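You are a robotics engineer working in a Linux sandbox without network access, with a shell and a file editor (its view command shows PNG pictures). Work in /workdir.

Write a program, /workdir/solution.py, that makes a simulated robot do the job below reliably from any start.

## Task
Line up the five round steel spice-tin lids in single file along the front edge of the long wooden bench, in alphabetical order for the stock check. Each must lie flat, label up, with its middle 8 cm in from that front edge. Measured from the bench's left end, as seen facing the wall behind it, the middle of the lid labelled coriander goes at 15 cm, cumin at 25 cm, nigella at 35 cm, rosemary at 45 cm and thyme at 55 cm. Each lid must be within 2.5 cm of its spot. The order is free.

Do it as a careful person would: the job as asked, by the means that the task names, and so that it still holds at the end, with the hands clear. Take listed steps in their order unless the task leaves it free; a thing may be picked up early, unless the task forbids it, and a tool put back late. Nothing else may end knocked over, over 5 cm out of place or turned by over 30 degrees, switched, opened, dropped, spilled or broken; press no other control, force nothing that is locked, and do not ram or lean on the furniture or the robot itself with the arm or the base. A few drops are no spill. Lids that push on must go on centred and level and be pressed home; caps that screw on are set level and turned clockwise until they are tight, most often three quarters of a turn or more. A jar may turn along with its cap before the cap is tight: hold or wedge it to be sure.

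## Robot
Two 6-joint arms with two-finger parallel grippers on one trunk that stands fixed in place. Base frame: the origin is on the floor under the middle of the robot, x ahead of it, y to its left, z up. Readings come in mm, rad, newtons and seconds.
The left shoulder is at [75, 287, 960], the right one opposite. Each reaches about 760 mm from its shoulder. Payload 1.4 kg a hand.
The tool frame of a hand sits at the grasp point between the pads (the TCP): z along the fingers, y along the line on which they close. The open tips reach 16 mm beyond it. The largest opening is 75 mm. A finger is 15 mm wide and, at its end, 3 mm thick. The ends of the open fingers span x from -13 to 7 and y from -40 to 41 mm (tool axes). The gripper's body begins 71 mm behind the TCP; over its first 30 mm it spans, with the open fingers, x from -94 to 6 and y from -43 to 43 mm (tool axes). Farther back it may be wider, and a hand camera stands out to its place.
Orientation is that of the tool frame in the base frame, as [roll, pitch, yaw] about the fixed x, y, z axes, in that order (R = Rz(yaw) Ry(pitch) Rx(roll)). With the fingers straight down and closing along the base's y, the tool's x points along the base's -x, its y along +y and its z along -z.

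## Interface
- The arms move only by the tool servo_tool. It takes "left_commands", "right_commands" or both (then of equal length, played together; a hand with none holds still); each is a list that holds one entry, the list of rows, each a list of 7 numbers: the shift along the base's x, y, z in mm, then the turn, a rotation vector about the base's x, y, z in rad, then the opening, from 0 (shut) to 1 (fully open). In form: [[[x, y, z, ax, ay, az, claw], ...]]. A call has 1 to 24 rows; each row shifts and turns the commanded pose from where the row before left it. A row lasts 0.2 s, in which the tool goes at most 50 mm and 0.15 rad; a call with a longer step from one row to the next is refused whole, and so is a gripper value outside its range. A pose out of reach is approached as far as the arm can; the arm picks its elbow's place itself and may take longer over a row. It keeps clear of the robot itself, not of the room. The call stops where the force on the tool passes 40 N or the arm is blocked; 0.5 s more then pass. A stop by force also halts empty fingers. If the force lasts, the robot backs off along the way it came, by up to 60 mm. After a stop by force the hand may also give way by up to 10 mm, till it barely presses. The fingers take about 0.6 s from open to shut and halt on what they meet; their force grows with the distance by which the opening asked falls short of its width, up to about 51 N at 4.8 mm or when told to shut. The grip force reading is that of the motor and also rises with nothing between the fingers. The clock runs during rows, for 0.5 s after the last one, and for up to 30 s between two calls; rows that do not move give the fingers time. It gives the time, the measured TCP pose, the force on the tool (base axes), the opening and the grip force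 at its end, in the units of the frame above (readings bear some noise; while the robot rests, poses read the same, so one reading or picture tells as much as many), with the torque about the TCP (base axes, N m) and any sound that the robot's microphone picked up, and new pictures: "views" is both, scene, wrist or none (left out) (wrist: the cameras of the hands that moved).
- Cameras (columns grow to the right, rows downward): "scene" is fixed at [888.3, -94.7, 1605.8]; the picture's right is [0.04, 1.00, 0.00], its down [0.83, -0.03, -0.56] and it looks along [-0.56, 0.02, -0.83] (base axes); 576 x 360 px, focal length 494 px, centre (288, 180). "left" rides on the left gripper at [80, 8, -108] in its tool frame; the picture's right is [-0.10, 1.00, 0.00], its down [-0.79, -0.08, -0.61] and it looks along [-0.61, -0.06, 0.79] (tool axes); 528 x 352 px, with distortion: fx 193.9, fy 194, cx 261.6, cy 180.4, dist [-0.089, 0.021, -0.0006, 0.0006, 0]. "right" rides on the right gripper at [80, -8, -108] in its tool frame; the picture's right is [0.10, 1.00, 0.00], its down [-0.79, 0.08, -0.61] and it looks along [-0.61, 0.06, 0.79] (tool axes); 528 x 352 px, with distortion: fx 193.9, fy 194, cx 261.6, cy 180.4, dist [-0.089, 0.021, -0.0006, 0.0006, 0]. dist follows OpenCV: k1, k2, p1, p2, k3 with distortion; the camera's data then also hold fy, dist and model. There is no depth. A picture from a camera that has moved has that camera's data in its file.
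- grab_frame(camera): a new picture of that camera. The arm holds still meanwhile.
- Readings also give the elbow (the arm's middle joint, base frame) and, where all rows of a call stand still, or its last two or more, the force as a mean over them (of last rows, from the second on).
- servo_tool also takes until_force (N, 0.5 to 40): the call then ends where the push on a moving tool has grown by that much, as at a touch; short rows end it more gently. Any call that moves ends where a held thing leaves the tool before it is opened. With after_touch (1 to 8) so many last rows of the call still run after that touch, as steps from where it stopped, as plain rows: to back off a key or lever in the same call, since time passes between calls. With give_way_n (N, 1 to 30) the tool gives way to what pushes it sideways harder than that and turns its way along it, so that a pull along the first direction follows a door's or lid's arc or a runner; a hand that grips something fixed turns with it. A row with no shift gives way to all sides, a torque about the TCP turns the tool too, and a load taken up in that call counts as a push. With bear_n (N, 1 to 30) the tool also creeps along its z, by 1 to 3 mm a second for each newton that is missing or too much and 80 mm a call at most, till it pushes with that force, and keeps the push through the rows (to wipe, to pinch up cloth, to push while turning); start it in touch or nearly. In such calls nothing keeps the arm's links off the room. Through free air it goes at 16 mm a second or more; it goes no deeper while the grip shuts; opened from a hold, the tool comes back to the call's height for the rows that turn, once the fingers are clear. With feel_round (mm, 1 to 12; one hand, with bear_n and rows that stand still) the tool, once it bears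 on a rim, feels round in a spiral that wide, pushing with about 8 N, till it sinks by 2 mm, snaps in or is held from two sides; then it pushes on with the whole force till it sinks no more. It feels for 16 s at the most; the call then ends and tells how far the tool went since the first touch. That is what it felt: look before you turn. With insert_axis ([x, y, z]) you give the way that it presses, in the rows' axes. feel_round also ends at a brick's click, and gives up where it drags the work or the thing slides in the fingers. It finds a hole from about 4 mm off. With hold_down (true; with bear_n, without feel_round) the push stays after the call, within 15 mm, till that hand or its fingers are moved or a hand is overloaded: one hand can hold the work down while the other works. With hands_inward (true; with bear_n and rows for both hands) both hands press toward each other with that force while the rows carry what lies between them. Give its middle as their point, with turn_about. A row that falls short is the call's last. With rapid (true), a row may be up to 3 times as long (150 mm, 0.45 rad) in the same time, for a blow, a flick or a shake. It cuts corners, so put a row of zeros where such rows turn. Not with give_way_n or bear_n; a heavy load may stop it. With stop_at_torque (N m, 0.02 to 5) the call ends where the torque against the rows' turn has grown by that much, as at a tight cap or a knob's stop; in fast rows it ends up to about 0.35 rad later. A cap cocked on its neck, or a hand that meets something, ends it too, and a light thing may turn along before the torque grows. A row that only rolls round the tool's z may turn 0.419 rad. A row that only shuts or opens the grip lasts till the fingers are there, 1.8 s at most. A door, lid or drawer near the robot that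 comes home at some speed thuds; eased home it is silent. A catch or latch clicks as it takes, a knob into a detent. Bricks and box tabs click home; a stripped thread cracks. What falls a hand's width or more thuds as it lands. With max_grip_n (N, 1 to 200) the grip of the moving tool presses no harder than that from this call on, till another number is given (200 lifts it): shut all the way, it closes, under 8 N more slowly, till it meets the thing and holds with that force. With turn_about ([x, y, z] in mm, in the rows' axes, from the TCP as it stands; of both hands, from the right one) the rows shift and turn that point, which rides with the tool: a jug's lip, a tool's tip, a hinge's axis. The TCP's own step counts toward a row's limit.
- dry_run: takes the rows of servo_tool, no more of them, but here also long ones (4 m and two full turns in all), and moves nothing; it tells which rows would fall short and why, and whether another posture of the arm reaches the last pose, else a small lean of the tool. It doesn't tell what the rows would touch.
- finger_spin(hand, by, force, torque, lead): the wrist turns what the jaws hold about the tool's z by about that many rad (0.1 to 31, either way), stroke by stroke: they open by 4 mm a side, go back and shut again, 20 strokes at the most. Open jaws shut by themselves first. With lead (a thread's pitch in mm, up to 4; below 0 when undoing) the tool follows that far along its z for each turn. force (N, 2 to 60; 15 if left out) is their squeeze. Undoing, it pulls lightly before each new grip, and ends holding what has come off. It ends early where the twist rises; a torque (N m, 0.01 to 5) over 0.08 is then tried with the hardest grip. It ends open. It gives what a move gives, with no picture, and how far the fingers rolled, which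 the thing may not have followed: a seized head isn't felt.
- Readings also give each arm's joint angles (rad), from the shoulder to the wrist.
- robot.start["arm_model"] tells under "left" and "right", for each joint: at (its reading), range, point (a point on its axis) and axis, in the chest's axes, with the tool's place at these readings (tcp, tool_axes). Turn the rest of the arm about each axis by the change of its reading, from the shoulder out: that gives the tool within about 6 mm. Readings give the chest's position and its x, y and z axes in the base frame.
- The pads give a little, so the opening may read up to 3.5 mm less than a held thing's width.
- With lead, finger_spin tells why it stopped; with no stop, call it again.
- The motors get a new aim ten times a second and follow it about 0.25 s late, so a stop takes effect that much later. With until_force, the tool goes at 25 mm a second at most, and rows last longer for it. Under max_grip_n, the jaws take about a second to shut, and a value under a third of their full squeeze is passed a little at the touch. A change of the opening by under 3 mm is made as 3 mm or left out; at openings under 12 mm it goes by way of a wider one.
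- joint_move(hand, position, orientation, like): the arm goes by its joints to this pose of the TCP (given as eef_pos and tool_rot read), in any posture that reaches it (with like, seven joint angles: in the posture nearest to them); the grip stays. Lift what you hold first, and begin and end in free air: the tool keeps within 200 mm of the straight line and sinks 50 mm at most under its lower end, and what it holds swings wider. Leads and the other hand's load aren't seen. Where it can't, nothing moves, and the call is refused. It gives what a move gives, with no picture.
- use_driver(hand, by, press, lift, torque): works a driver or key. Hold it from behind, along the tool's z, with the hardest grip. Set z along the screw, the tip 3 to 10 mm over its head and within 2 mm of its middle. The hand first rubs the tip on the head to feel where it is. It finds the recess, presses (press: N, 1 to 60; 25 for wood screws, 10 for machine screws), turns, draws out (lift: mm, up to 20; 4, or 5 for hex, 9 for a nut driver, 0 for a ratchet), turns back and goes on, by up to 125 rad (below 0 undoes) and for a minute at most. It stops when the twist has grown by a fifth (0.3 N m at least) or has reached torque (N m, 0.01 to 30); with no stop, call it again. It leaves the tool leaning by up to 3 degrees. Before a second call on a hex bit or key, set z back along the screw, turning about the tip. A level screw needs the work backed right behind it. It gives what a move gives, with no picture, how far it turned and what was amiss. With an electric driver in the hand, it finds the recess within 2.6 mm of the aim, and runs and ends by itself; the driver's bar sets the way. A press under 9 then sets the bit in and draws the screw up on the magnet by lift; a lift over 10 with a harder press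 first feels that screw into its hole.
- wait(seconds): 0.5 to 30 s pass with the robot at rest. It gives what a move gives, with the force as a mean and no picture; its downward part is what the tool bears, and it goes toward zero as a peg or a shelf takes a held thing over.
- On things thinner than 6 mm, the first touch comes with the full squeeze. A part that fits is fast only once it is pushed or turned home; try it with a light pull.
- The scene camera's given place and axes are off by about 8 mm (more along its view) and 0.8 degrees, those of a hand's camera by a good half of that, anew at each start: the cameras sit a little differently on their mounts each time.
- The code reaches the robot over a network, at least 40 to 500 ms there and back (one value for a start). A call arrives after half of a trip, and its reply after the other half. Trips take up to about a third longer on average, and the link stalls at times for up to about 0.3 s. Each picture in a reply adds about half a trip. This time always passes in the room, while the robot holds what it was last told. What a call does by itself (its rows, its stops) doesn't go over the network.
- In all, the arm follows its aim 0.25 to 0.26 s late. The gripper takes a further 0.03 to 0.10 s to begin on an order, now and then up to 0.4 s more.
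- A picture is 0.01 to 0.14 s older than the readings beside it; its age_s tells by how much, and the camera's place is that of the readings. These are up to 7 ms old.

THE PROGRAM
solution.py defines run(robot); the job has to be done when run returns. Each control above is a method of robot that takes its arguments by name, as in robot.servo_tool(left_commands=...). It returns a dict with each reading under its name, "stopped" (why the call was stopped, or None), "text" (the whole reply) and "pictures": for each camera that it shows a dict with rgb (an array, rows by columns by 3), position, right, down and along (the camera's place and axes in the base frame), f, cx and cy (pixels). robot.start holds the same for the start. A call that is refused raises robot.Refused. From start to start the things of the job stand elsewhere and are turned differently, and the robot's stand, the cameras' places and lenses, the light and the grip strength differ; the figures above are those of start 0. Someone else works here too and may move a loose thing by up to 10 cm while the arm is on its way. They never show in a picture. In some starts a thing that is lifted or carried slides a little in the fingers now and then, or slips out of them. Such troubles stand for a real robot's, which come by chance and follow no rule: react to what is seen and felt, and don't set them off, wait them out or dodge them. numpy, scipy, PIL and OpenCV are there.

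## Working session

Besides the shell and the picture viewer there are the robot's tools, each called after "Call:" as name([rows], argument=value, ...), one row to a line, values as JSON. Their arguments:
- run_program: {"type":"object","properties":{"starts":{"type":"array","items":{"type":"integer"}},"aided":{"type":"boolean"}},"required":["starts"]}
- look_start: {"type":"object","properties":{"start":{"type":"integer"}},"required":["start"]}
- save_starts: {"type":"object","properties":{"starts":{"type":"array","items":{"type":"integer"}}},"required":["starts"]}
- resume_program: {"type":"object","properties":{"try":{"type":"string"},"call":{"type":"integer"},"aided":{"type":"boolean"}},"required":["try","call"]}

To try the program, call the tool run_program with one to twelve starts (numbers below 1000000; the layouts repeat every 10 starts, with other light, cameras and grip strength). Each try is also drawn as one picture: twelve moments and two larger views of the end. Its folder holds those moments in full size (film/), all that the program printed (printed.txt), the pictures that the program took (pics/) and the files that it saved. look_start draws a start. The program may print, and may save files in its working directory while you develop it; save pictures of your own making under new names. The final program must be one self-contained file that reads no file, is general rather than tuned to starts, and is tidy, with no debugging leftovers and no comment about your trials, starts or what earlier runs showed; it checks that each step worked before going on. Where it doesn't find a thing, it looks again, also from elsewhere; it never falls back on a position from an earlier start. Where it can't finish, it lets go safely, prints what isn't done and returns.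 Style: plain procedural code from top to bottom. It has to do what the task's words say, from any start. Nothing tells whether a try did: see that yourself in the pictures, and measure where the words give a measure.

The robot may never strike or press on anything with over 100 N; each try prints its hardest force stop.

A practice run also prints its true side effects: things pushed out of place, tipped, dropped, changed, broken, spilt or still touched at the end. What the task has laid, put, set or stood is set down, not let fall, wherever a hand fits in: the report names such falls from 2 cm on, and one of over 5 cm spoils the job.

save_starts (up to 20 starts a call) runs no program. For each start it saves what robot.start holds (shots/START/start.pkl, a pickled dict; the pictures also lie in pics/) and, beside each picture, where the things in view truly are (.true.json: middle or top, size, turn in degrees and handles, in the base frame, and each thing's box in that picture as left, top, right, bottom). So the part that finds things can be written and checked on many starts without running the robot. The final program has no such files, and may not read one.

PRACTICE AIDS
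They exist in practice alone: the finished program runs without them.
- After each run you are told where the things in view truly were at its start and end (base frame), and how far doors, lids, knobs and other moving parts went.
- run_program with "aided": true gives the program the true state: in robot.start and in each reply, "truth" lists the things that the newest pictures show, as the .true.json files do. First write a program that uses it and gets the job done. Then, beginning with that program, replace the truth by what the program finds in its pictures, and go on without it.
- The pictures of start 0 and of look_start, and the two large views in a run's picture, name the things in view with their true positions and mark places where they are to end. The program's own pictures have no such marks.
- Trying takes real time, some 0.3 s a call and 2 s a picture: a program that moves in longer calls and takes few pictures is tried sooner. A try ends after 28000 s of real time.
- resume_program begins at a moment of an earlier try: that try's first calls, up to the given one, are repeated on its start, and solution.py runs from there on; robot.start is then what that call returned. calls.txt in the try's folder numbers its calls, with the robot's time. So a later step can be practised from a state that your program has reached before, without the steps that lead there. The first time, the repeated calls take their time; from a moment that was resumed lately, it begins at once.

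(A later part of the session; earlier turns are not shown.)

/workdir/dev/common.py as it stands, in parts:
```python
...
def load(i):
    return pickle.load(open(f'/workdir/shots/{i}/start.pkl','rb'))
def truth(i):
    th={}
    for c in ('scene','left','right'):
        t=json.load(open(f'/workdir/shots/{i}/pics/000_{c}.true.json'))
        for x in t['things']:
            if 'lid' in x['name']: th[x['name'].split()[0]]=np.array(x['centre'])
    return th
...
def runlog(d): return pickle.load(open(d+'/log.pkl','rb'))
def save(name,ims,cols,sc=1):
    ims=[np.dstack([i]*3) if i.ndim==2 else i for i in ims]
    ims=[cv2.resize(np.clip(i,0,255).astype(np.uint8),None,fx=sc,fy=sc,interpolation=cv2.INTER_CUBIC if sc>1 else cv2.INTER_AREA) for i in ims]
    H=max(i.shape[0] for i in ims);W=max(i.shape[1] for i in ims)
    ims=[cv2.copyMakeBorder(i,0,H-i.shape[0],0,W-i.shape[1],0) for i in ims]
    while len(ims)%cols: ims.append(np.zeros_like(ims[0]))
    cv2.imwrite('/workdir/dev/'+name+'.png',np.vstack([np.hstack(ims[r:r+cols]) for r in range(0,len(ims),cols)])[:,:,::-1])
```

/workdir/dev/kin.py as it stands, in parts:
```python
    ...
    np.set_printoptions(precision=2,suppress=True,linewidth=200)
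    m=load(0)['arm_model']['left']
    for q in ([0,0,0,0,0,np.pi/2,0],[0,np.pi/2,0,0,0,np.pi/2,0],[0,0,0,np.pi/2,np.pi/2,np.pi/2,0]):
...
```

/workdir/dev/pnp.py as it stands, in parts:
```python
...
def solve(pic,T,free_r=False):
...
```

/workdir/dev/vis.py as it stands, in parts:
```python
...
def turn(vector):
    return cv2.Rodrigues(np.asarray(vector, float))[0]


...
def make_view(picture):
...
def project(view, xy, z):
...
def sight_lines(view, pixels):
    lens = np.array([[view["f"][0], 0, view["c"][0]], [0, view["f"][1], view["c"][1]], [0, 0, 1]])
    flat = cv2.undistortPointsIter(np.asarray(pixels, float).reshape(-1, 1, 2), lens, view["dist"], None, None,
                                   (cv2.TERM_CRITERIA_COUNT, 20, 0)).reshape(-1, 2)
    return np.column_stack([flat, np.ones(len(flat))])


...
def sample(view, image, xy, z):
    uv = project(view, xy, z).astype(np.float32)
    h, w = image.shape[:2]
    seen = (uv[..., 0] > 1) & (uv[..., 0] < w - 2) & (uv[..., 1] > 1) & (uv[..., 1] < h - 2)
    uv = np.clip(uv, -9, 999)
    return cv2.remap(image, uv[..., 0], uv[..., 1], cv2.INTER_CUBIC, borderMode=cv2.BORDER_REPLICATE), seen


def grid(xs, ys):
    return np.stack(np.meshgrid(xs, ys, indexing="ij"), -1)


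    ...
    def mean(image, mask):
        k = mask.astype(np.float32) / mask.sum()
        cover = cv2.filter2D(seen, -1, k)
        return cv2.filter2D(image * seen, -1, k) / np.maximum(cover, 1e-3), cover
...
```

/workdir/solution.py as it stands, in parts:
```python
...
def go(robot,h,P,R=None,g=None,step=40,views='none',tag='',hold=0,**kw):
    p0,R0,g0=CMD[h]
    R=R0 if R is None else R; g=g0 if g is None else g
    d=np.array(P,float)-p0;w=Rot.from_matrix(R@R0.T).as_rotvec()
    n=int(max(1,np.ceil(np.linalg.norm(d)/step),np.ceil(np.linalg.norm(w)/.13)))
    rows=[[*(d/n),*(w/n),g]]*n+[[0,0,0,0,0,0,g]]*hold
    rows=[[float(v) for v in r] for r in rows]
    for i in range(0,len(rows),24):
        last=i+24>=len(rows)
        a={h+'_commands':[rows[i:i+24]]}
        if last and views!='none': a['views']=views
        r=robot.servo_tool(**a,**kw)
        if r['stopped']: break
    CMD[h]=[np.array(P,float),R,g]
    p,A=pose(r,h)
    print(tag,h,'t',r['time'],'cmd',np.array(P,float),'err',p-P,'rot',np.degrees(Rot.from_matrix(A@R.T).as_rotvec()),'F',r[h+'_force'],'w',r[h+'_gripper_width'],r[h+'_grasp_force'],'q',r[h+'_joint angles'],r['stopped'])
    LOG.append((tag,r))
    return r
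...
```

View /workdir/dev/t.png

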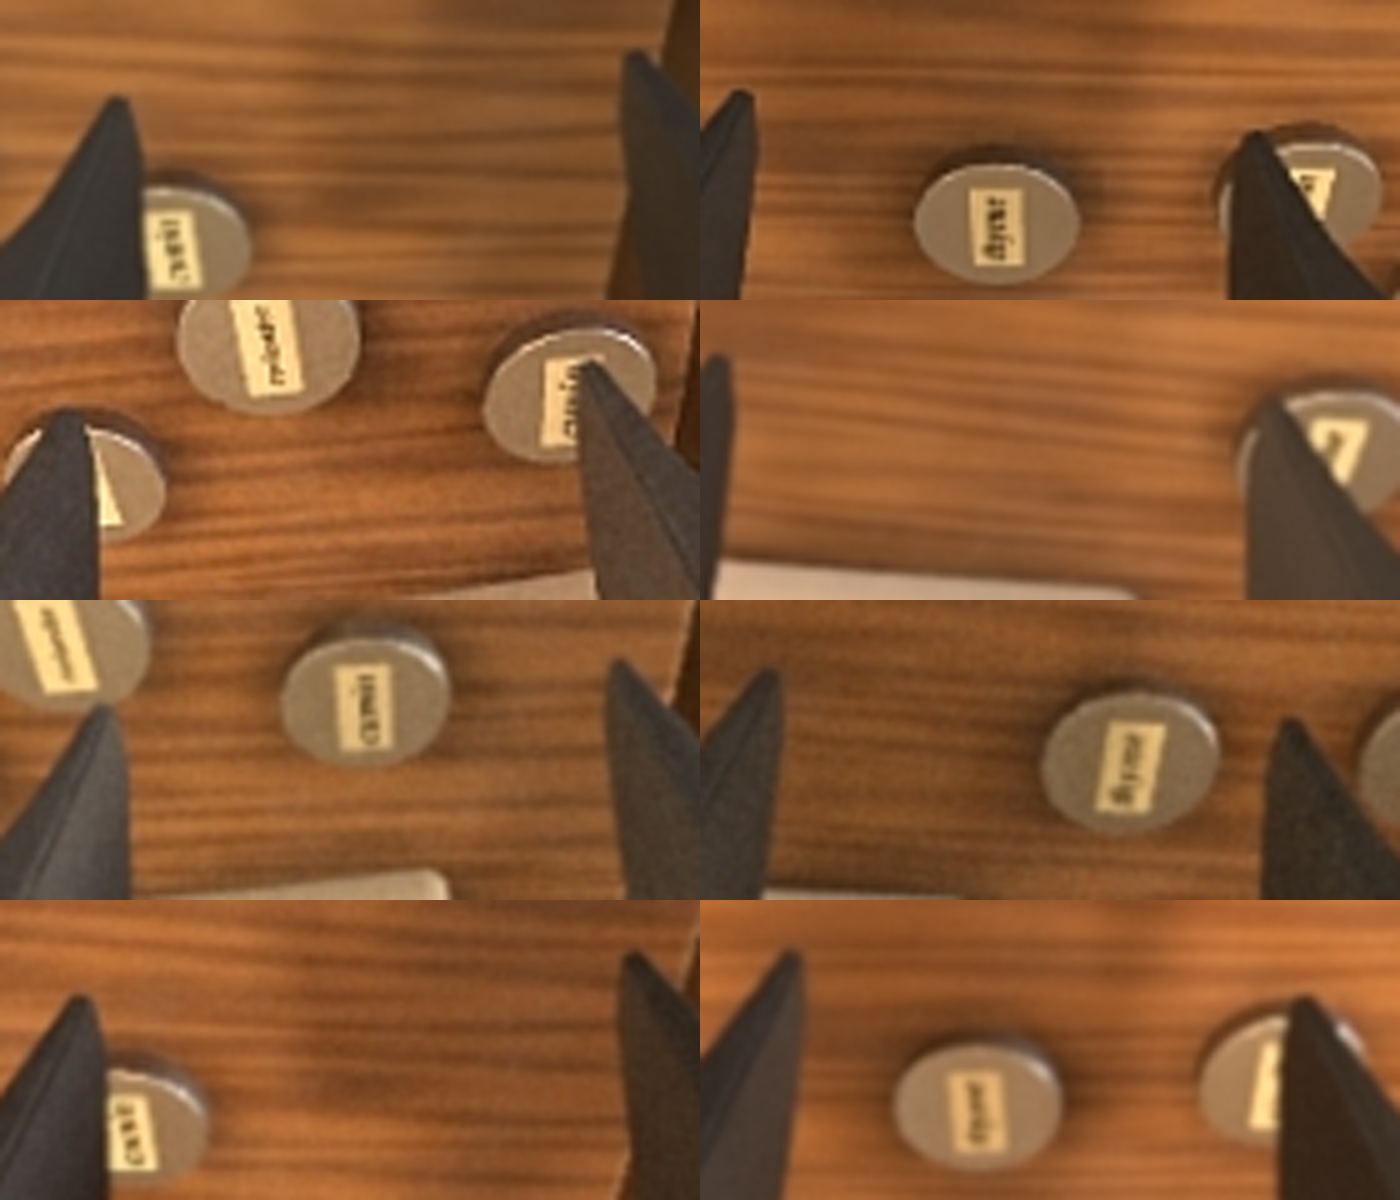

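```bash
cd /workdir; cat >> dev/vis.py <<'E'


WEDGE = np.array([(1.7, 0), (4.2, 12), (3.6, 24), (-17, 24), (-9, 13), (-1.7, 0)])


def fingertip_scores(view, tcp, axes, TIP):
    tips = [tcp + axes @ (TIP + [0, y, 0]) for y in (-39, 39)]
    a, b = (project(view, t[:2], t[2]) for t in tips)
    across = (b - a) / np.linalg.norm(b - a)
    frame = np.array([across, [-across[1], across[0]]])
    red = np.log(view["rgb"][..., 0] + 10)
    out = []
    for side, pixel in ((1, a), (-1, b)):
        shape = np.zeros((28 * 8, 41 * 8), np.float32)
        cv2.fillPoly(shape, [np.round(((WEDGE * [side, 1]) @ frame + [20.5, 8.5]) * 8 - 0.5).astype(np.int32)], 1)
        shape = cv2.GaussianBlur(cv2.resize(shape, (41, 28), interpolation=cv2.INTER_AREA), (0, 0), 0.7)
        band = cv2.dilate((np.abs(shape - 0.5) < 0.4).astype(np.float32), np.ones((5, 5)))
        x, y = np.round(pixel).astype(int) - 26
        score = cv2.matchTemplate(red[y - 8:y + 72, x - 20:x + 73], -shape, cv2.TM_CCOEFF_NORMED, mask=band)
        out.append((np.nan_to_num(score, posinf=0, neginf=0), np.array([x, y])))
    return out, a, b


def peak(score):
    i, j = np.unravel_index(np.argmax(score[1:-1, 1:-1]), np.array(score.shape) - 2)
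    s = score[i:i + 3, j:j + 3]
    return np.array([j + 1 + 0.5 * (s[1, 0] - s[1, 2]) / (s[1, 0] - 2 * s[1, 1] + s[1, 2] - 1e-9),
                     i + 1 + 0.5 * (s[0, 1] - s[2, 1]) / (s[0, 1] - 2 * s[1, 1] + s[2, 1] - 1e-9)]), s[1, 1]
E
cat > dev/tip2.py <<'E'
import sys; sys.path.insert(0,'/workdir/dev')
from common import *
from vis import *
from scipy.spatial.transform import Rotation as Rot
np.set_printoptions(precision=1,suppress=True,linewidth=200)
TIP=np.array([7,0,16.])
def one(r,c):
    v=make_view(r['pictures'][c]);R=Rot.from_euler('xyz',r[c+'_tool_rot']).as_matrix();P=np.array(r[c+'_eef_pos'])
    o,a,b=fingertip_scores(v,P,R,TIP);pk=[peak(s) for s,_ in o];px=np.array([p[0]+x[1] for p,x in zip(pk,o)])
    ln=sight_lines(v,px);ln/=np.linalg.norm(ln,axis=1)[:,None]
    A=R.T@v['axes'];d=ln@A.T   # tool axes
    # tips at +-39 on y: solve camera offset
    M=np.zeros((6,5));rhs=np.zeros(6)
    for k,y in enumerate((-39,39)):
        M[3*k:3*k+3,:3]=np.eye(3);M[3*k:3*k+3,3+k]=d[k];rhs[3*k:3*k+3]=TIP+[0,y,0]
    x=np.linalg.lstsq(M,rhs,rcond=None)[0]
    return px,[p[1] for p in pk],x[:3],R.T@(v['pos']-P)
allc={'left':[],'right':[]}
for s in (1,2,3,5,7,8,13,14,16,18):
    L=runlog(f'runs/004_start{s}')
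    for c in ('left','right'):
        o=[one(r,c) for t,r in L if c in r.get('pictures',{})]
        px=np.array([x[0].ravel() for x in o]);sc=np.array([x[1] for x in o]);cam=np.array([x[2] for x in o])
        print(s,c,np.median(px,0),'maxdev',abs(px-np.median(px,0)).max(0),'sc',np.round(100*sc.min(0)),np.round(100*np.median(sc,0)),'cam',np.median(cam,0),cam.std(0),'given',np.mean([x[3] for x in o],0),np.std([x[3] for x in o],0))
for s in range(20):
    for c in allc:
        o=one(load(s),c)
        if min(o[1])>.75: allc[c].append(o[2])
for c in allc: print(c,len(allc[c]),np.mean(allc[c],0),np.std(allc[c],0))
E
python3 dev/tip2.py
```

```text
1 left [217.2 158.4 322.1 148.8] maxdev [0.2 0.3 4.5 5.5] sc [87. 70.] [90. 92.] cam [  78.9    1.5 -108.7] [0.4 0.5 2. ] given [  80.3    7.2 -107.7] [0.2 0.2 0.2]
1 right [202.1 157.5 306.4 164.7] maxdev [0.6 1.3 0.3 1.1] sc [79. 80.] [92. 87.] cam [  83.9   -2.6 -106.4] [0.1 0.2 0.6] given [  79.4   -7.6 -108.9] [0.4 0.1 0.2]
2 left [207.5 161.6 316.1 154.9] maxdev [0.7 0.6 8.1 9.7] sc [75. 62.] [87. 89.] cam [  78.2    7.5 -102.6] [0.7 1.1 3.5] given [  79.7    8.3 -107.6] [0.1 0.2 0.1]
2 right [206.  151.8 312.8 160.9] maxdev [ 8.5 10.7  0.3  0.4] sc [58. 83.] [93. 86.] cam [  78.5   -6.  -105.3] [0.7 1.  3.4] given [  79.4   -8.  -108.7] [0.2 0.2 0.2]
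3 left [206.  160.1 309.7 153.3] maxdev [0.1 0.8 0.8 1.8] sc [67. 79.] [85. 93.] cam [  80.6   10.8 -108.7] [0.2 0.1 0.4] given [  79.4    8.  -107.4] [0.2 0.2 0.2]
3 right [212.9 157.5 313.3 164.5] maxdev [0.3 0.3 0.7 1.1] sc [84. 83.] [90. 89.] cam [  85.7   -9.4 -111. ] [0.4 0.1 0.7] given [  79.6   -8.  -108.7] [0.4 0.2 0.1]
5 left [203.3 156.2 316.8 147.9] maxdev [0.3 0.5 0.7 0.9] sc [68. 78.] [80. 90.] cam [ 71.8   8.  -99.7] [0.2 0.1 0.3] given [  80.2    7.2 -107.7] [0.2 0.3 0.2]
5 right [205.9 155.  311.  163.1] maxdev [0.  0.2 0.2 0.9] sc [91. 82.] [95. 87.] cam [  81.7   -5.8 -106. ] [0.2 0.1 0.1] given [  79.7   -7.8 -109. ] [0.2 0.2 0.1]
7 left [207.6 159.2 312.9 151.2] maxdev [0.6 0.7 0.2 0.7] sc [72. 59.] [81. 87.] cam [  78.7    8.6 -107.6] [0.2 0.1 0.5] given [  80.     7.4 -107.7] [0.2 0.1 0.2]
7 right [197.9 149.6 310.4 158.5] maxdev [0.2 0.3 0.6 0.9] sc [90. 77.] [92. 84.] cam [  74.1   -2.3 -100.1] [0.2 0.1 0.4] given [  79.7   -7.8 -108.6] [0.2 0.1 0.1]
8 left [208.2 164.6 309.1 157. ] maxdev [0.3 0.8 0.1 0.3] sc [87. 90.] [88. 91.] cam [  84.9   10.4 -110.3] [0.2 0.1 0.1] given [  79.4    7.3 -107.5] [0.2 0.1 0.2]
8 right [204.3 152.1 309.9 160.5] maxdev [0.5 1.1 0.3 0.4] sc [85. 74.] [92. 84.] cam [  79.5   -4.5 -106.8] [0.2 0.1 0.4] given [  79.5   -7.9 -109. ] [0.4 0.2 0.1]
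13 left [214.  159.3 318.9 151.3] maxdev [0.8 1.7 0.7 1.2] sc [71. 67.] [85. 90.] cam [  79.5    4.1 -108.2] [0.3 0.2 0.4] given [  80.3    8.1 -107.9] [0.2 0.2 0.2]
13 right [207.7 152.7 313.4 162.4] maxdev [0.6 1.1 0.4 1. ] sc [85. 83.] [89. 87.] cam [  79.8   -7.  -106.1] [0.1 0.2 0.6] given [  79.5   -7.7 -108.9] [0.2 0.1 0.2]
14 left [217.1 165.  317.1 157.8] maxdev [0.1 0.6 0.1 0.2] sc [81. 95.] [91. 97.] cam [  87.     4.2 -111.5] [0.2 0.1 0.1] given [  79.2    7.5 -107.4] [0.2 0.2 0.2]
14 right [206.  166.  312.  173.1] maxdev [0.2 0.3 0.3 0.6] sc [83. 79.] [94. 92.] cam [  86.9   -6.5 -100.6] [0.2 0.1 0.2] given [  79.4   -7.9 -109.2] [0.3 0.2 0.1]
16 left [209.7 156.5 321.9 149.7] maxdev [0.3 1.  0.2 0.5] sc [76. 77.] [83. 91.] cam [  73.7    4.4 -100.9] [0.2 0.1 0.4] given [  80.5    7.6 -107.6] [0.1 0.2 0.1]
16 right [212.2 150.3 316.7 157.8] maxdev [ 0.8 22.8  0.5  1. ] sc [64. 79.] [91. 84.] cam [  78.5   -9.5 -108.8] [2.9 0.3 0.8] given [  79.2   -7.7 -108.9] [0.3 0.1 0.2]
18 left [214.6 164.7 320.2 156.2] maxdev [0.5 0.1 0.4 1.2] sc [88. 91.] [92. 94.] cam [  82.3    3.6 -104.9] [0.2 0.2 0.3] given [  79.3    7.5 -107.5] [0.2 0.2 0.3]
18 right [203.6 150.5 314.7 159.4] maxdev [0.8 1.5 0.5 1.2] sc [76. 67.] [91. 84.] cam [  75.1   -5.7 -101.1] [0.2 0.2 0.6] given [  79.4   -8.  -109.2] [0.4 0.2 0.2]
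left 16 [  80.7    7.3 -106.5] [4.8 3.3 3.9]
right 20 [  80.4   -7.2 -106.5] [4.  2.6 3.9]
```

```bash
cd /workdir; cat > dev/edge1.py <<'E'
import sys; sys.path.insert(0,'/workdir/dev')
from common import *
from vis import *
D=pickle.load(open('dev/D.pkl','rb'))
out=[]
def bench(s):
    t=json.load(open(f'shots/{s%10}/pics/000_scene.true.json'))
    b=[x for x in t['things'] if x['name']=='long bench'][0]['top'];return b[0]-130,b[1]+830
for s,c,t,r,v,ls,n in D:
    if (c,t) not in (('left','survey'),('scene','park')) or s in (14,2): continue
    x,y=bench(s)
    pts=grid(np.arange(x+330,x-70,-2.),np.arange(y+150,y-450,-2.))
    im,seen=sample(v,v['rgb'].astype(np.float32),pts,820.);im*=seen[...,None]
    im[165,75-12:75]=[0,255,0];im[165:177,75]=[0,255,0]
    out.append(im)
save('t',out,4,1.3)
E
python3 dev/edge1.py
```

```text
(no output)
```

View /workdir/dev/t.png

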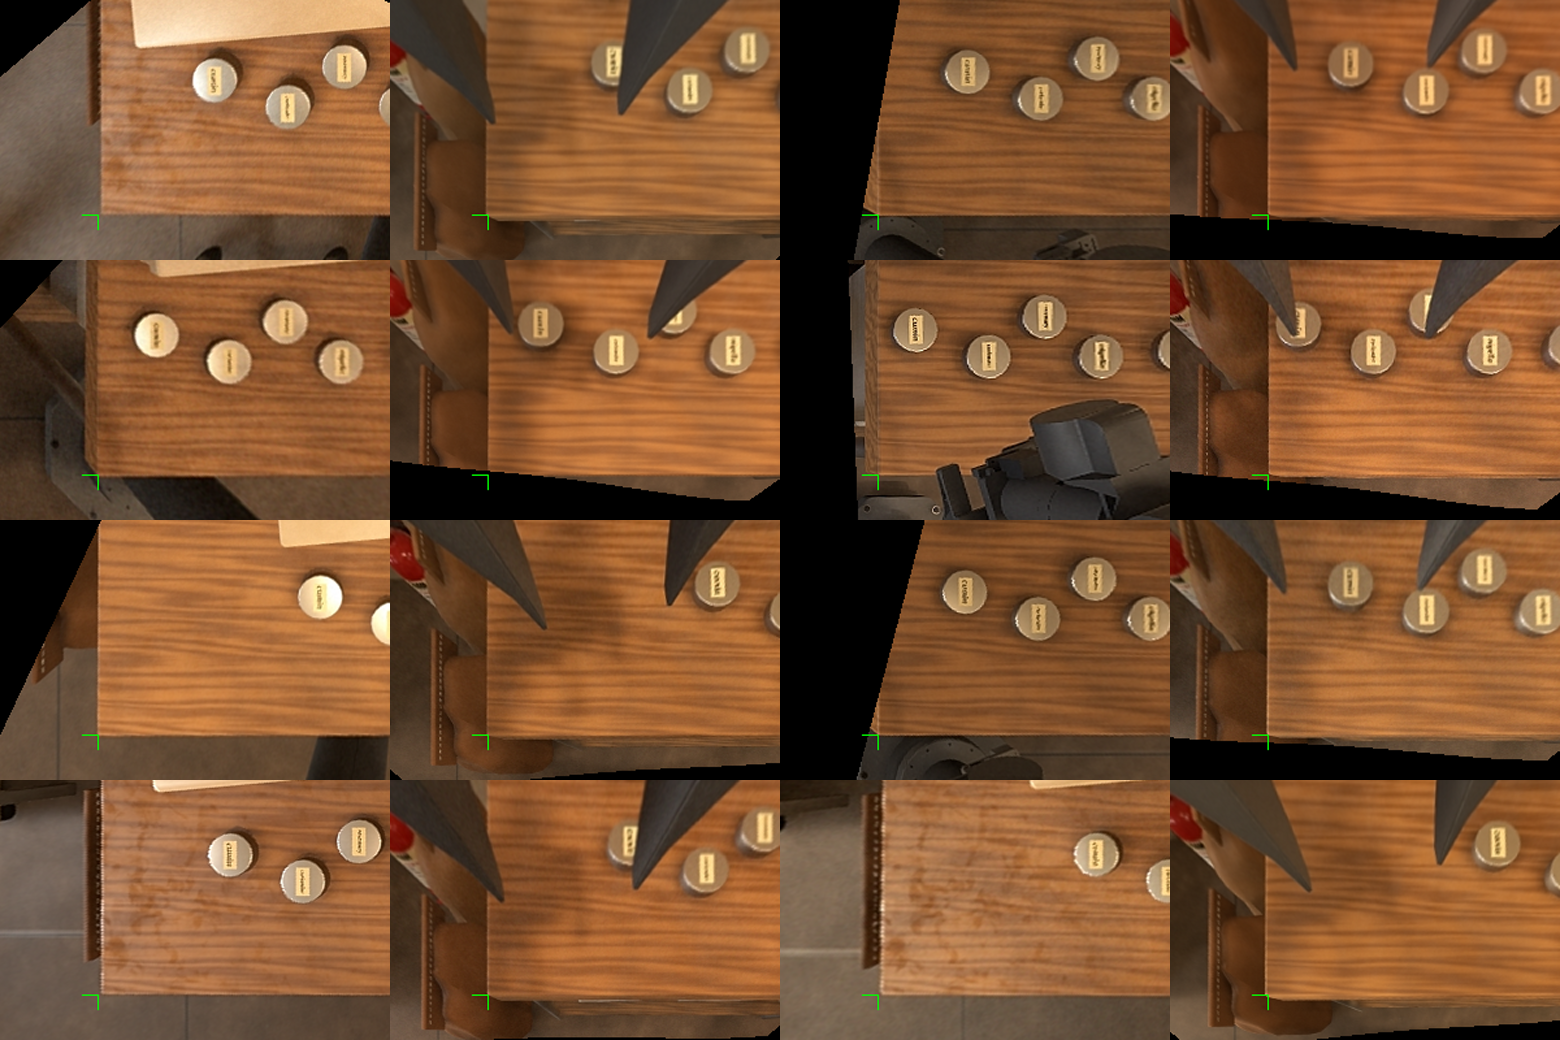

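```bash
cd /workdir; ls . dev runs; wc -l dev/vis.py solution.py
```

```text
.:
dev
pics
runs
shots
solution.py
start0

dev:
D.pkl
TT.pkl
acc.pkl
common.py
edge1.py
kin.py
lab1.py
lib0.py
m0.png
m10.png
mont.py
mont2.py
o.png
o1.py
pnp.py
pnp.txt
t.png
t1.py
t2.py
tile.py
tip1.py
tip2.py
vis.py
w.png

runs:
002_start3
003_start0
004_start1
004_start13
004_start14
004_start16
004_start18
004_start2
004_start3
004_start5
004_start7
004_start8
  166 dev/vis.py
   60 solution.py
  226 total
```

```bash
cd /workdir; cat >> dev/vis.py <<'E'


import pickle
_T = pickle.load(open('/workdir/dev/TT.pkl', 'rb'))
NAMES = sorted(_T)
WORDS = [1 - cv2.resize(_T[n][104 - 36:104 + 36, 104 - 78:104 + 78], None, fx=1 / 3, fy=1 / 3, interpolation=cv2.INTER_AREA).astype(np.float32) for n in NAMES]
DOT = 0.75


def read_label(view, centre, z, soft=0.7):
    span = np.arange(-40, 41) * DOT
    patch, seen = sample(view, view["rgb"][..., :2].mean(-1), centre + grid(span, span), z)
    stretch = np.array([project(view, centre + d, z) - project(view, centre, z) for d in ([0, DOT], [DOT, 0])]).T
    offsets = grid(*[np.arange(-7, 8)] * 2)[..., ::-1]
    rows, columns = WORDS[0].shape
    stack = np.vstack(WORDS)

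    def fits(angle):
        spin = turn([0, 0, angle])[:2, :2] @ [[-1, 0], [0, 1]]
        shift = 40 - spin @ [columns / 2 + 3.5, rows / 2 + 3.5]
        window = cv2.warpAffine(-patch, np.column_stack([spin, shift]), (columns + 8, rows + 8), flags=cv2.WARP_INVERSE_MAP | cv2.INTER_LINEAR)
        kernel = np.exp(-0.5 * np.sum((offsets @ (stretch @ spin).T / soft) ** 2, -1)).astype(np.float32)
        blurred = cv2.filter2D(stack, -1, kernel / kernel.sum()).reshape(-1, rows, columns)
        return [cv2.matchTemplate(window, word, cv2.TM_CCOEFF_NORMED).max() for word in blurred]

    angles = np.radians(np.arange(0, 360, 6))
    coarse = np.array([fits(a) for a in angles])
    best = angles[np.argmax(coarse.max(1))]
    return np.max([fits(best + np.radians(a + half)) for a in (-4, -2, 0, 2, 4) for half in (0, 180)], 0), best


def front_edge(view, z, inner_x):
    xs, ys = np.arange(180, inner_x, 2.0), np.arange(-600, 700, 6.0)
    pale, seen = sample(view, view["pale"], grid(xs, ys), z)
    seen = cv2.erode(seen.astype(np.uint8), np.ones((9, 1)))
    fall = -gaussian_filter1d(pale, 1.5, axis=0, order=1) * seen
    votes = np.clip(fall, 0, 0.03)
    slopes = np.arange(-0.4, 0.4, 0.005)
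    table = np.array([cv2.warpAffine(votes, np.array([[1, 0, 0], [3 * s, 1, s * ys[0] / 2]]), votes.shape[::-1], flags=cv2.WARP_INVERSE_MAP | cv2.INTER_LINEAR).sum(1) for s in slopes])
    i, j = np.unravel_index(np.argmax(table), table.shape)
    line = np.array([slopes[i], xs[j]])
    for reach in (8, 4):
        weight = np.maximum(fall - 0.008, 0) * (np.abs(xs[:, None] - np.polyval(line, ys)) < reach)
        found = weight.sum(0) > 0.02
        if found.sum() < 40:
            return None
        line = np.polyfit(ys[found], (xs @ weight)[found] / weight.sum(0)[found], 1)
    return line, found.sum()


def left_end(view, z, origin, inward, left, first, debug=False):
    ts, ss = np.arange(8, 220, 3.0), np.arange(first, first + 900, 1.5)
    points = origin + grid(ts, ss) @ np.array([inward, left])
    red, seen = sample(view, np.log(view["rgb"][..., 0] + 10), points, z)
    pale, _ = sample(view, view["pale"], points, z)
    wood = np.percentile(pale[seen], 25) if seen.any() else 0
    inside = np.roll(gaussian_filter1d(pale, 2, axis=1), 8, axis=1) < wood + 0.16
    usable = inside & (cv2.erode(seen.astype(np.uint8), np.ones((1, 13))) > 0)
    steps = [np.ma.median(np.ma.array(gaussian_filter1d(image, 1.5, axis=1, order=1), mask=~usable), axis=0).filled(0) for image in (red, 2 * pale)]
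    strength = np.hypot(*steps) * (usable.sum(0) >= 18)
    if debug: return ss,strength
    for k in range(8, len(ss) - 4):
        if strength[k] > 0.025 and strength[k] == strength[k - 4:k + 5].max():
            return ss[k], strength[k], strength[:k - 8].max(initial=0)
    return None
E
cat > dev/edge2.py <<'E'
import sys; sys.path.insert(0,'/workdir/dev')
from common import *
from vis import *
np.set_printoptions(precision=2,suppress=True,linewidth=200)
D=pickle.load(open('dev/D.pkl','rb'))
def bench(s):
    t=json.load(open(f'shots/{s%10}/pics/000_scene.true.json'))
    b=[x for x in t['things'] if x['name']=='long bench'][0]['top'];return b[0]-130,b[1]+830
def full(v):
    v=dict(v);v['rgb']=v['rgb'].astype(np.float32);lg=np.log(cv2.GaussianBlur(v['rgb'],(0,0),.6)+4);v['pale']=lg[...,1]-lg[...,0];return v
if __name__=='__main__':
  for s,c,t,r,v,ls,n in D:
    if (c,t) not in (('left','survey'),('left','survey2'),('scene','start'),('left','far cumin')): continue
    x,y=bench(s);v=full(v);T=truth(s)
    f=front_edge(v,820.,min(p[0] for p in T.values())-10)
    e=left_end(v,820.,np.array([x,0.]),np.array([1.,0]),np.array([0,1.]),T['coriander'][1])
    print(s,c,t,'front',None if f is None else (f[0]*[57.3,1]-[0,x],f[1]),'end',None if e is None else np.array(e)*[1,100,100]-[y,0,0])
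E
python3 dev/edge2.py
cat > dev/read1.py <<'E'
import sys; sys.path.insert(0,'/workdir/dev')
from edge2 import *
rows=[]
for s,c,t,r,v,ls,n in D:
    if n<3 or t=='park': continue
    v=full(v)
    for l in ls:
        sc,a=read_label(v,l['xy'],834.);o=np.argsort(sc)[::-1]
        rows.append((c,l['name'],NAMES[o[0]],sc[o[0]],sc[o[1]],l['scale'],l['share'],l['radius'],l['oval'],l['score'],s,t))
pickle.dump(rows,open('dev/rows.pkl','wb'))
for kind in ('scene','wrist'):
  R=[r for r in rows if (r[0]=='scene')==(kind=='scene')]
  for lo,hi in ((0,.15),(.15,.25),(.25,.35),(.35,.5),(.5,2)):
    a=[r for r in R if r[1] and lo<=r[5]<hi]
    if not a: continue
    ok=[r for r in a if r[1]==r[2]];bad=[r for r in a if r[1]!=r[2]]
    print(kind,lo,hi,len(a),'wrong',len(bad),'ok best pct',np.percentile([r[3] for r in ok],[0,10,50]),'margin',np.percentile([r[3]-r[4] for r in ok],[0,10,50]),'bad',np.array(sorted([(r[3]-r[4],r[3]) for r in bad])[-3:]).ravel())
  f=[r for r in R if not r[1]]
  print(kind,'false',len(f));
  for r in sorted(f,key=lambda r:-r[3])[:8]: print('   ',r[2],np.array(r[3:10]),r[10:])
E
time python3 dev/read1.py
```

```text
1 scene start front (array([ 0.41, -3.25]), np.int64(136)) end [-4.   11.71  1.14]
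1 left survey front (array([ -0.02, -29.5 ]), np.int64(62)) end [ 3.5  12.62  0.75]
1 left survey2 front (array([-0.12, -0.93]), np.int64(54)) end [ 2.   12.19  1.02]
1 left far cumin front None end [ 0.5  12.67  0.98]
2 scene start front (array([ 0.01, -5.32]), np.int64(148)) end [ 0.   17.42  0.87]
2 left survey front (array([-0.26, -4.04]), np.int64(50)) end [ 1.5  26.55  0.71]
2 left survey2 front (array([-0.23, -2.11]), np.int64(50)) end [ 1.5  27.05  0.62]
2 left far cumin front None end [ 0.   15.51  0.84]
3 scene start front (array([ 0.2 , -2.73]), np.int64(174)) end [-3.    5.49  0.55]
3 left survey front (array([ 1.29, -8.35]), np.int64(65)) end [ 0.   18.25  0.7 ]
3 left survey2 front None end [ 0.   18.91  0.92]
3 left far cumin front None end [ 0.   16.29  0.97]
5 scene start front (array([-0.34, -3.94]), np.int64(164)) end [2.   7.5  0.57]
5 left survey front (array([ 0.36, -2.66]), np.int64(51)) end [ 0.5  14.24  1.  ]
5 left survey2 front None end [-1.   14.4   1.59]
5 left far cumin front None end [-1.   11.64  1.1 ]
7 scene start front (array([-0.54,  2.01]), np.int64(152)) end [0.5  5.38 0.41]
7 left survey front (array([ 0.13, -4.05]), np.int64(67)) end [-1.   18.91  0.72]
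7 left survey2 front None end [-1.   16.9   0.92]
7 left far cumin front None end [-1.   25.36  0.99]
8 scene start front (array([-0.01, -3.31]), np.int64(156)) end [ 1.   12.62  1.51]
8 left survey front (array([ -0.09, -17.38]), np.int64(64)) end [ 2.5  12.53  0.73]
8 left survey2 front None end [-0.5  10.18  0.89]
13 scene start front (array([-0.1 , -1.65]), np.int64(174)) end None
13 left survey front (array([ 0.41, -6.85]), np.int64(66)) end [ 1.5  19.63  0.63]
13 left survey2 front None end [ 0.   18.92  0.86]
13 left far cumin front None end [ 0.   16.47  0.95]
14 scene start front (array([-0.01, -3.31]), np.int64(163)) end [ 1.   16.96  0.73]
14 left survey front (array([ -0.63, -19.6 ]), np.int64(65)) end [ 7.   16.34  0.54]
14 left survey2 front None end [ 2.5  15.8   0.49]
14 left far cumin front None end None
16 scene start front (array([ 0.35, -1.29]), np.int64(140)) end [-4.   18.29  0.95]
16 left survey front (array([-0.55, -4.06]), np.int64(56)) end [ 2.   14.64  0.81]
16 left survey2 front (array([ 0.33, -2.31]), np.int64(52)) end [ 9.5  13.63  1.13]
16 left far cumin front None end [ 0.5  14.25  1.12]
18 scene start front (array([ 0.16, -2.87]), np.int64(154)) end [-5.   19.93  1.17]
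18 left survey front (array([ -0.58, -17.56]), np.int64(65)) end [ 5.5  16.57  0.58]
18 left survey2 front None end [145.     4.42   2.05]Traceback (most recent call last):
  File "/workdir/dev/read1.py", line 17, in <module>
    print(kind,lo,hi,len(a),'wrong',len(bad),'ok best pct',np.percentile([r[3] for r in ok],[0,10,50]),'margin',np.percentile([r[3]-r[4] for r in ok],[0,10,50]),'bad',np.array(sorted([(r[3]-r[4],r[3]) for r in bad])[-3:]).ravel())
                                                           ~~~~~~~~~~~~~^^^^^^^^^^^^^^^^^^^^^^^^^^^^^^
    return _quantile_unchecked(
        a, q, axis, out, overwrite_input, method, keepdims, weights)
    return _ureduce(a,
                    func=_quantile_ureduce_func,
    ...<5 lines>...
                    overwrite_input=overwrite_input,
                    method=method)
    r = func(a, **kwargs)
    result = _quantile(arr,
                       quantiles=q,
    ...<2 lines>...
                       out=out,
                       weights=wgt)
    slices_having_nans = np.isnan(arr[-1, ...])
                                  ~~~^^^^^^^^^
IndexError: index -1 is out of bounds for axis 0 with size 0

real	1m24.588s
user	1m24.385s
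sys	0m0.368s
```

```bash
cd /workdir; sed -i 's/spin = turn(\[0, 0, angle\])\[:2, :2\] @ \[\[-1, 0\], \[0, 1\]\]/spin = turn([0, 0, angle])[:2, :2]/' dev/vis.py; export OMP_NUM_THREADS=1; time python3 dev/read1.py
```

```text
scene 0.15 0.25 1 wrong 0 ok best pct [0.93 0.93 0.93] margin [0.01 0.01 0.01] bad []
scene 0.25 0.35 12 wrong 1 ok best pct [0.85 0.86 0.92] margin [0.01 0.02 0.02] bad [0.01 0.91]
scene 0.35 0.5 32 wrong 1 ok best pct [0.8  0.81 0.9 ] margin [0.   0.02 0.03] bad [0.   0.85]
scene 0.5 2 5 wrong 0 ok best pct [0.83 0.85 0.89] margin [0.03 0.05 0.08] bad []
scene false 3
    rosemary [ 0.44  0.4   0.41  0.58 33.    1.57  0.1 ] (13, 'start')
    cumin [ 0.39  0.35  0.36  0.62 32.95  2.54  0.1 ] (5, 'start')
    cumin [ 0.38  0.3   0.29  0.65 35.82  3.59  0.07] (1, 'start')
wrist 0 0.15 66 wrong 39 ok best pct [0.09 0.15 0.28] margin [0.01 0.02 0.06] bad [0.12 0.23 0.12 0.21 0.13 0.09]
wrist 0.15 0.25 150 wrong 41 ok best pct [0.1 0.5 0.9] margin [0.   0.01 0.03] bad [0.09 0.6  0.09 0.12 0.1  0.12]
wrist 0.25 0.35 200 wrong 24 ok best pct [0.3  0.89 0.95] margin [0.   0.01 0.04] bad [0.06 0.49 0.06 0.59 0.08 0.35]
wrist 0.35 0.5 154 wrong 11 ok best pct [0.41 0.92 0.96] margin [0.01 0.03 0.06] bad [0.05 0.57 0.06 0.58 0.08 0.47]
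wrist 0.5 2 48 wrong 0 ok best pct [0.83 0.91 0.97] margin [0.02 0.04 0.09] bad []
wrist false 101
    thyme [ 0.85  0.83  0.26  0.56 36.23  3.12  0.17] (7, 'survey')
    cumin [ 0.85  0.83  0.15  0.58 35.17  0.53  0.14] (14, 'survey2')
    nigella [ 0.84  0.83  0.32  0.62 27.93  2.77  0.2 ] (7, 'survey2')
    cumin [ 0.74  0.73  0.05  0.75 38.86  3.63  0.06] (2, 'goal')
    thyme [ 0.73  0.71  0.07  0.75 36.96  3.69  0.05] (8, 'hover coriander')
    cumin [ 0.71  0.69  0.05  0.9  35.95  3.91  0.04] (14, 'goal')
    coriander [ 0.71  0.7   0.15  0.6  38.72  3.45  0.08] (1, 'survey2')
    cumin [ 0.67  0.65  0.14  0.6  36.64  1.21  0.07] (18, 'survey')
real	1m20.970s
user	1m20.752s
sys	0m0.200s
```

```bash
cd /workdir; cat > dev/main.py <<'E'
"""Line up five labelled tin lids along the front edge of the bench.

Lengths are in mm, angles in rad. All places are kept in one map: the bench top as the
scene camera sees it. Each hand picture is fitted to that map by the lids' rims, which
tells where the fingertips really are, whatever the motors read.
"""
import itertools

import cv2
import numpy as np
from scipy.ndimage import gaussian_filter1d
from scipy.optimize import least_squares

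# The job: each lid's distance from the bench's left end, and the row's from the front edge.
SPOTS = {"coriander": 150.0, "cumin": 250.0, "nigella": 350.0, "rosemary": 450.0, "thyme": 550.0}
NAMES = list(SPOTS)
INSET = 80.0
WELL_PLACED = 11.0
ACCEPTABLE = 18.0
MAX_ROUNDS = 30

LID_RADIUS = 33.0
LID_HEIGHT = 14.0
RIM_GLOW = 0.22  # pixels by which a bright rim looks too wide
SURE = 1.0  # lead that the best reading of the labels needs over any other

# The hand, in tool axes: the point between the fingertips' lowest corners, and the wrist.
TIP = np.array([7.0, 0.0, 16.0])
TIP_SPAN = 78.0
WRIST = np.array([-44.0, 0.0, -166.0])
WRIST_LINK = 74.0
SHOULDER_OFFSET = 20.0
ARM_LENGTH = 509.0
LEAST_TILT = np.radians(32)
MOST_TILT = np.radians(49)
GRIP_FORCE = 25.0
GRIP_HEIGHT = 2.5

# In a hand picture: one fingertip's outline in pixels, and the gripper's in half tip spans.
WEDGE = np.array([(1.7, 0), (4.2, 12), (3.6, 24), (-17, 24), (-9, 13), (-1.7, 0)])
GRIPPER = np.array([(0.8, 1.7), (0.85, 0.25), (0.95, -0.05), (1.08, -0.05), (1.45, 0.5), (2.8, 1.7), (2.6, 5)])

# The printed words, one character for each DOT mm, from blank paper to full ink.
DOT = 0.8
SHADES = " .:-=+*#%@"
#WORDS#
WORDS = np.array([[[SHADES.index(c) for c in row] for row in PRINTS[name]] for name in NAMES], np.float32)

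AROUND = np.linspace(0, 2 * np.pi, 48, endpoint=False)
SPOKES = np.column_stack([np.cos(AROUND), np.sin(AROUND)])
WAVES = np.column_stack([np.ones(len(AROUND)), SPOKES, np.cos(2 * AROUND), np.sin(2 * AROUND)])


# ---------------------------------------------------------------- geometry

def norm(vectors):
    return np.linalg.norm(vectors, axis=-1)


def turn(vector):
    return cv2.Rodrigues(np.asarray(vector, float))[0]


def turn_vector(matrix):
    return cv2.Rodrigues(matrix)[0].ravel()


def direction(angle):
    return np.array([np.cos(angle), np.sin(angle)])


def angle_of(vector):
    return np.arctan2(vector[1], vector[0])


def grid(*ranges):
    return np.stack(np.meshgrid(*ranges, indexing="ij"), -1)


def gap(points, others):
    """Least distance between two sets of places."""
    if len(others) == 0:
        return np.inf
    return norm(np.reshape(points, (-1, 1, 2)) - np.array(others)).min()


# ---------------------------------------------------------------- pictures

def make_view(picture):
    """A picture with its camera. 'pale' is low on wood and high on steel and paper, in any light."""
    u, _, vt = np.linalg.svd(np.column_stack([picture[key] for key in ("right", "down", "along")]))
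    rgb = np.asarray(picture["rgb"], np.float32)
    logs = np.log(cv2.GaussianBlur(rgb, (0, 0), 0.6) + 4)
    return {"pos": np.array(picture["position"], float), "axes": u @ vt,
            "focal": np.array([picture["f"], picture.get("fy", picture["f"])], float),
            "middle": np.array([picture["cx"], picture["cy"]], float),
            "dist": np.array(picture.get("dist", np.zeros(5)), float),
            "red": rgb[..., 0].copy(), "grey": rgb[..., :2].mean(-1), "pale": logs[..., 1] - logs[..., 0],
            "open": np.pad(np.ones(np.array(rgb.shape[:2]) - 4, np.uint8), 2), "lids": []}


def project(view, xy, z):
    xy = np.asarray(xy, float)
    d = (np.concatenate([xy, np.full(xy.shape[:-1] + (1,), z)], -1) - view["pos"]) @ view["axes"]
    x, y = (np.clip(d[..., i] / np.maximum(d[..., 2], 1e-3), -4, 4) for i in (0, 1))
    k1, k2, p1, p2, k3 = view["dist"]
    r2 = x * x + y * y
    gain = 1 + r2 * (k1 + r2 * (k2 + r2 * k3))
    bent = np.stack([x * gain + 2 * p1 * x * y + p2 * (r2 + 2 * x * x),
                     y * gain + 2 * p2 * x * y + p1 * (r2 + 2 * y * y)], -1)
    return np.where(d[..., 2:] > 1, np.clip(bent * view["focal"] + view["middle"], -999, 9999), -999.0)


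def sight_lines(view, pixels):
    lens = np.eye(3)
    lens[[0, 1], [0, 1]], lens[:2, 2] = view["focal"], view["middle"]
    flat = cv2.undistortPointsIter(np.asarray(pixels, float).reshape(-1, 1, 2), lens, view["dist"],
                                   None, None, (cv2.TERM_CRITERIA_COUNT, 20, 0)).reshape(-1, 2)
    return np.column_stack([flat, np.ones(len(flat))])


def sample(view, layer, xy, z):
    """A layer of the picture at a grid of places on the level z, and which of them are in sight."""
    pixels = project(view, xy, z).astype(np.float32)
    values = cv2.remap(view[layer], pixels, None, cv2.INTER_CUBIC, borderMode=cv2.BORDER_REPLICATE)
    return values, cv2.remap(view["open"], pixels, None, cv2.INTER_NEAREST) > 0


def magnification(view, xy, z):
    """The 2 x 2 matrix that takes mm on the level z, around this place, to pixels."""
    return (project(view, xy + np.eye(2), z) - project(view, xy, z)).T


def sharpness(view, xy, z):
    """Pixels to the mm around this place, in the worst direction."""
    return np.linalg.svd(magnification(view, xy, z), compute_uv=False)[1]


# ---------------------------------------------------------------- finding lids

def disc_scores(view, z):
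    """How much each place in the arms' range looks like an even, pale disc of a lid's size."""
    points = grid(np.arange(200, 860, 3.0), np.arange(-850, 850, 3.0))
    pale, seen = sample(view, "pale", points, z)
    seen = seen.astype(np.float32)
    apart = norm(grid(*[np.arange(-48, 49, 3.0)] * 2))

    def mean(image, mask):
        kernel = mask.astype(np.float32) / mask.sum()
        cover = cv2.filter2D(seen, -1, kernel)
        return cv2.filter2D(image * seen, -1, kernel) / np.maximum(cover, 1e-3), cover

    inside, cover = mean(pale, apart < 29)
    spread = np.sqrt(np.maximum(mean(pale ** 2, apart < 29)[0] - inside ** 2, 0))
    outside = mean(pale, (apart > 36) & (apart < 47))[0]
    return points, np.where(cover > 0.8, inside - outside - spread, 0)


def trace_rim(view, centre, z):
    """Follow the edge of a lid's top around a rough centre. None if there is no such outline."""
    radii = np.arange(20, 48, 0.25)
    spokes = np.arange(len(AROUND))
    shape = None
    for window in (4.0, 2.5, 1.5):
        stretch = magnification(view, centre, z)
        scale = abs(np.linalg.det(stretch)) / (norm(SPOKES[:, ::-1] * [-1, 1] @ stretch.T) + 1e-9)
        if scale.min() < 0.15:
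            return None
        pale, seen = sample(view, "pale", centre + SPOKES[:, None] * radii[:, None], z)
        seen = cv2.erode(seen.astype(np.uint8), np.ones((1, 9))) > 0
        pale = gaussian_filter1d(pale, 0.5, axis=0, mode="wrap")
        fall = -4 * gaussian_filter1d(pale, 2.0, axis=1, order=1, mode="nearest") * seen
        fall /= np.minimum(scale, 1.2)[:, None]
        if shape is None:
            tries = grid(np.arange(28, 39.0), *[np.arange(-8, 9.0)] * 2, *[np.arange(-3, 4, 1.5)] * 2).reshape(-1, 5)
            index = np.clip((tries @ WAVES.T - radii[0]) * 4, 0, len(radii) - 1).astype(int)
            votes = np.clip(gaussian_filter1d(fall, 3, axis=1), 0, 0.06)
            shape = tries[np.argmax(votes[spokes, index].sum(1))]
        off = (radii - (WAVES @ shape)[:, None]) * np.minimum(scale, 1)[:, None]
        best = np.argmax(fall * np.exp(-0.5 * (off / window) ** 2), axis=1)
        near = np.abs(radii - radii[best, None]) * scale[:, None] < 1.5
        weight = (np.maximum(fall - 0.5 * fall[spokes, best, None], 0) + 1e-9) * near
        found = weight @ radii / weight.sum(1)
        strong = fall[spokes, best] > 0.012
        for _ in range(5):
            trust = strong * scale ** 2 / (1 + ((found - WAVES @ shape) * scale / (0.3 * window)) ** 4)
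            shape = np.linalg.solve(WAVES.T * trust @ WAVES + 1e-3 * np.eye(5), WAVES.T * trust @ found + 1e-3 * shape)
        good = strong & (np.abs(found - WAVES @ shape) * scale < 0.8)
        edge = centre + SPOKES * found[:, None]
        centre = centre + shape[1:3]
        shape[1:3] = 0
    radius, oval, skew = shape[0] - RIM_GLOW / scale.mean(), shape[3], shape[4]
    if good.mean() < 0.55 or abs(radius - LID_RADIUS) > 6 or np.hypot(oval, skew) > 4.5:
        return None
    return {"xy": centre, "sharpness": scale.min(), "share": good.mean(), "scales": scale[good],
            "lines": sight_lines(view, project(view, edge[good], z)),
            "warp": np.array([[radius + oval, skew], [skew, radius - oval]]) / LID_RADIUS}


def read_label(view, lid, z):
    """How well each word matches the label, at the label's best turn."""
    span = np.arange(-38, 39) * DOT
    patch, _ = sample(view, "grey", lid["xy"] + grid(span, span)[..., ::-1] * [1, -1] @ lid["warp"], z)
    stretch = magnification(view, lid["xy"], z) * [DOT, -DOT]
    offsets = grid(*[np.arange(-7, 8)] * 2)[..., ::-1]
    words = np.pad(WORDS, ((0, 0), (3, 3), (1, 1)))
    size = np.array(words.shape[:0:-1]) + 8

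    def matches(degrees):
        spin = turn([0, 0, np.radians(degrees)])[:2, :2]
        window = cv2.warpAffine(-patch, np.column_stack([spin, 38 - spin @ (size - 1) / 2]), tuple(size),
                                flags=cv2.WARP_INVERSE_MAP | cv2.INTER_CUBIC, borderMode=cv2.BORDER_REPLICATE)
        blur = np.exp(-0.5 * (norm(offsets @ (stretch @ spin).T) / 0.7) ** 2).astype(np.float32)
        return [cv2.matchTemplate(window, cv2.filter2D(word, -1, blur), cv2.TM_CCOEFF_NORMED).max() for word in words]

    best = max(range(0, 360, 6), key=lambda degrees: max(matches(degrees)))
    return np.max([matches(best + fine + half) for fine in range(-4, 5, 2) for half in (0, 180)], axis=0)


def find_lids(view, top):
    z = top + LID_HEIGHT
    points, score = disc_scores(view, z)
    view["lids"] = []
    for _ in range(12):
        at = np.unravel_index(np.argmax(score), score.shape)
        if score[at] < 0.02:
            break
        score[norm(points - points[at]) < 45] = 0
        lid = trace_rim(view, points[at], z)
        if lid and gap(lid["xy"], [other["xy"] for other in view["lids"]]) > 40:
            lid["matches"] = read_label(view, lid, z)
            if lid["matches"].max() > 0.7:
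                view["lids"].append(lid)


def is_bare(view, xy, top):
    """Whether the picture plainly shows bare wood where a lid at this place would be."""
    z = top + LID_HEIGHT
    offsets = grid(*[np.arange(-120, 121, 4.0)] * 2)
    pale, seen = sample(view, "pale", xy + offsets, z)
    inside = norm(offsets) < 22
    if not seen[inside].all() or sharpness(view, xy, z) < 0.2 or not view["lids"]:
        return False
    steel = np.median([sample(view, "pale", lid["xy"] + SPOKES[None] * 27, z)[0] for lid in view["lids"]])
    return np.percentile(pale[inside], 70) < steel - 0.12


# ---------------------------------------------------------------- fitting cameras to the map

def rim_misses(view, lid, z):
    """Centre a true-sized circle on the lid's rim; gives the rim's misses in pixels."""
    rays = lid["lines"] @ view["axes"].T
    edge = view["pos"][:2] + rays[:, :2] * ((z - view["pos"][2]) / np.minimum(rays[:, 2:], -1e-3))
    centre = edge.mean(0)
    for _ in range(4):
        radii = norm(edge - centre)
        slopes = (edge - centre) * (lid["scales"] / radii)[:, None]
        misses = (radii - LID_RADIUS) * lid["scales"] - RIM_GLOW
        step = np.linalg.solve(slopes.T @ slopes + 1e-6 * np.eye(2), slopes.T @ misses)
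        centre = centre + step
    lid["xy"] = centre
    return misses - slopes @ step


def fit_views(views, links, top, top_slack=0.0):
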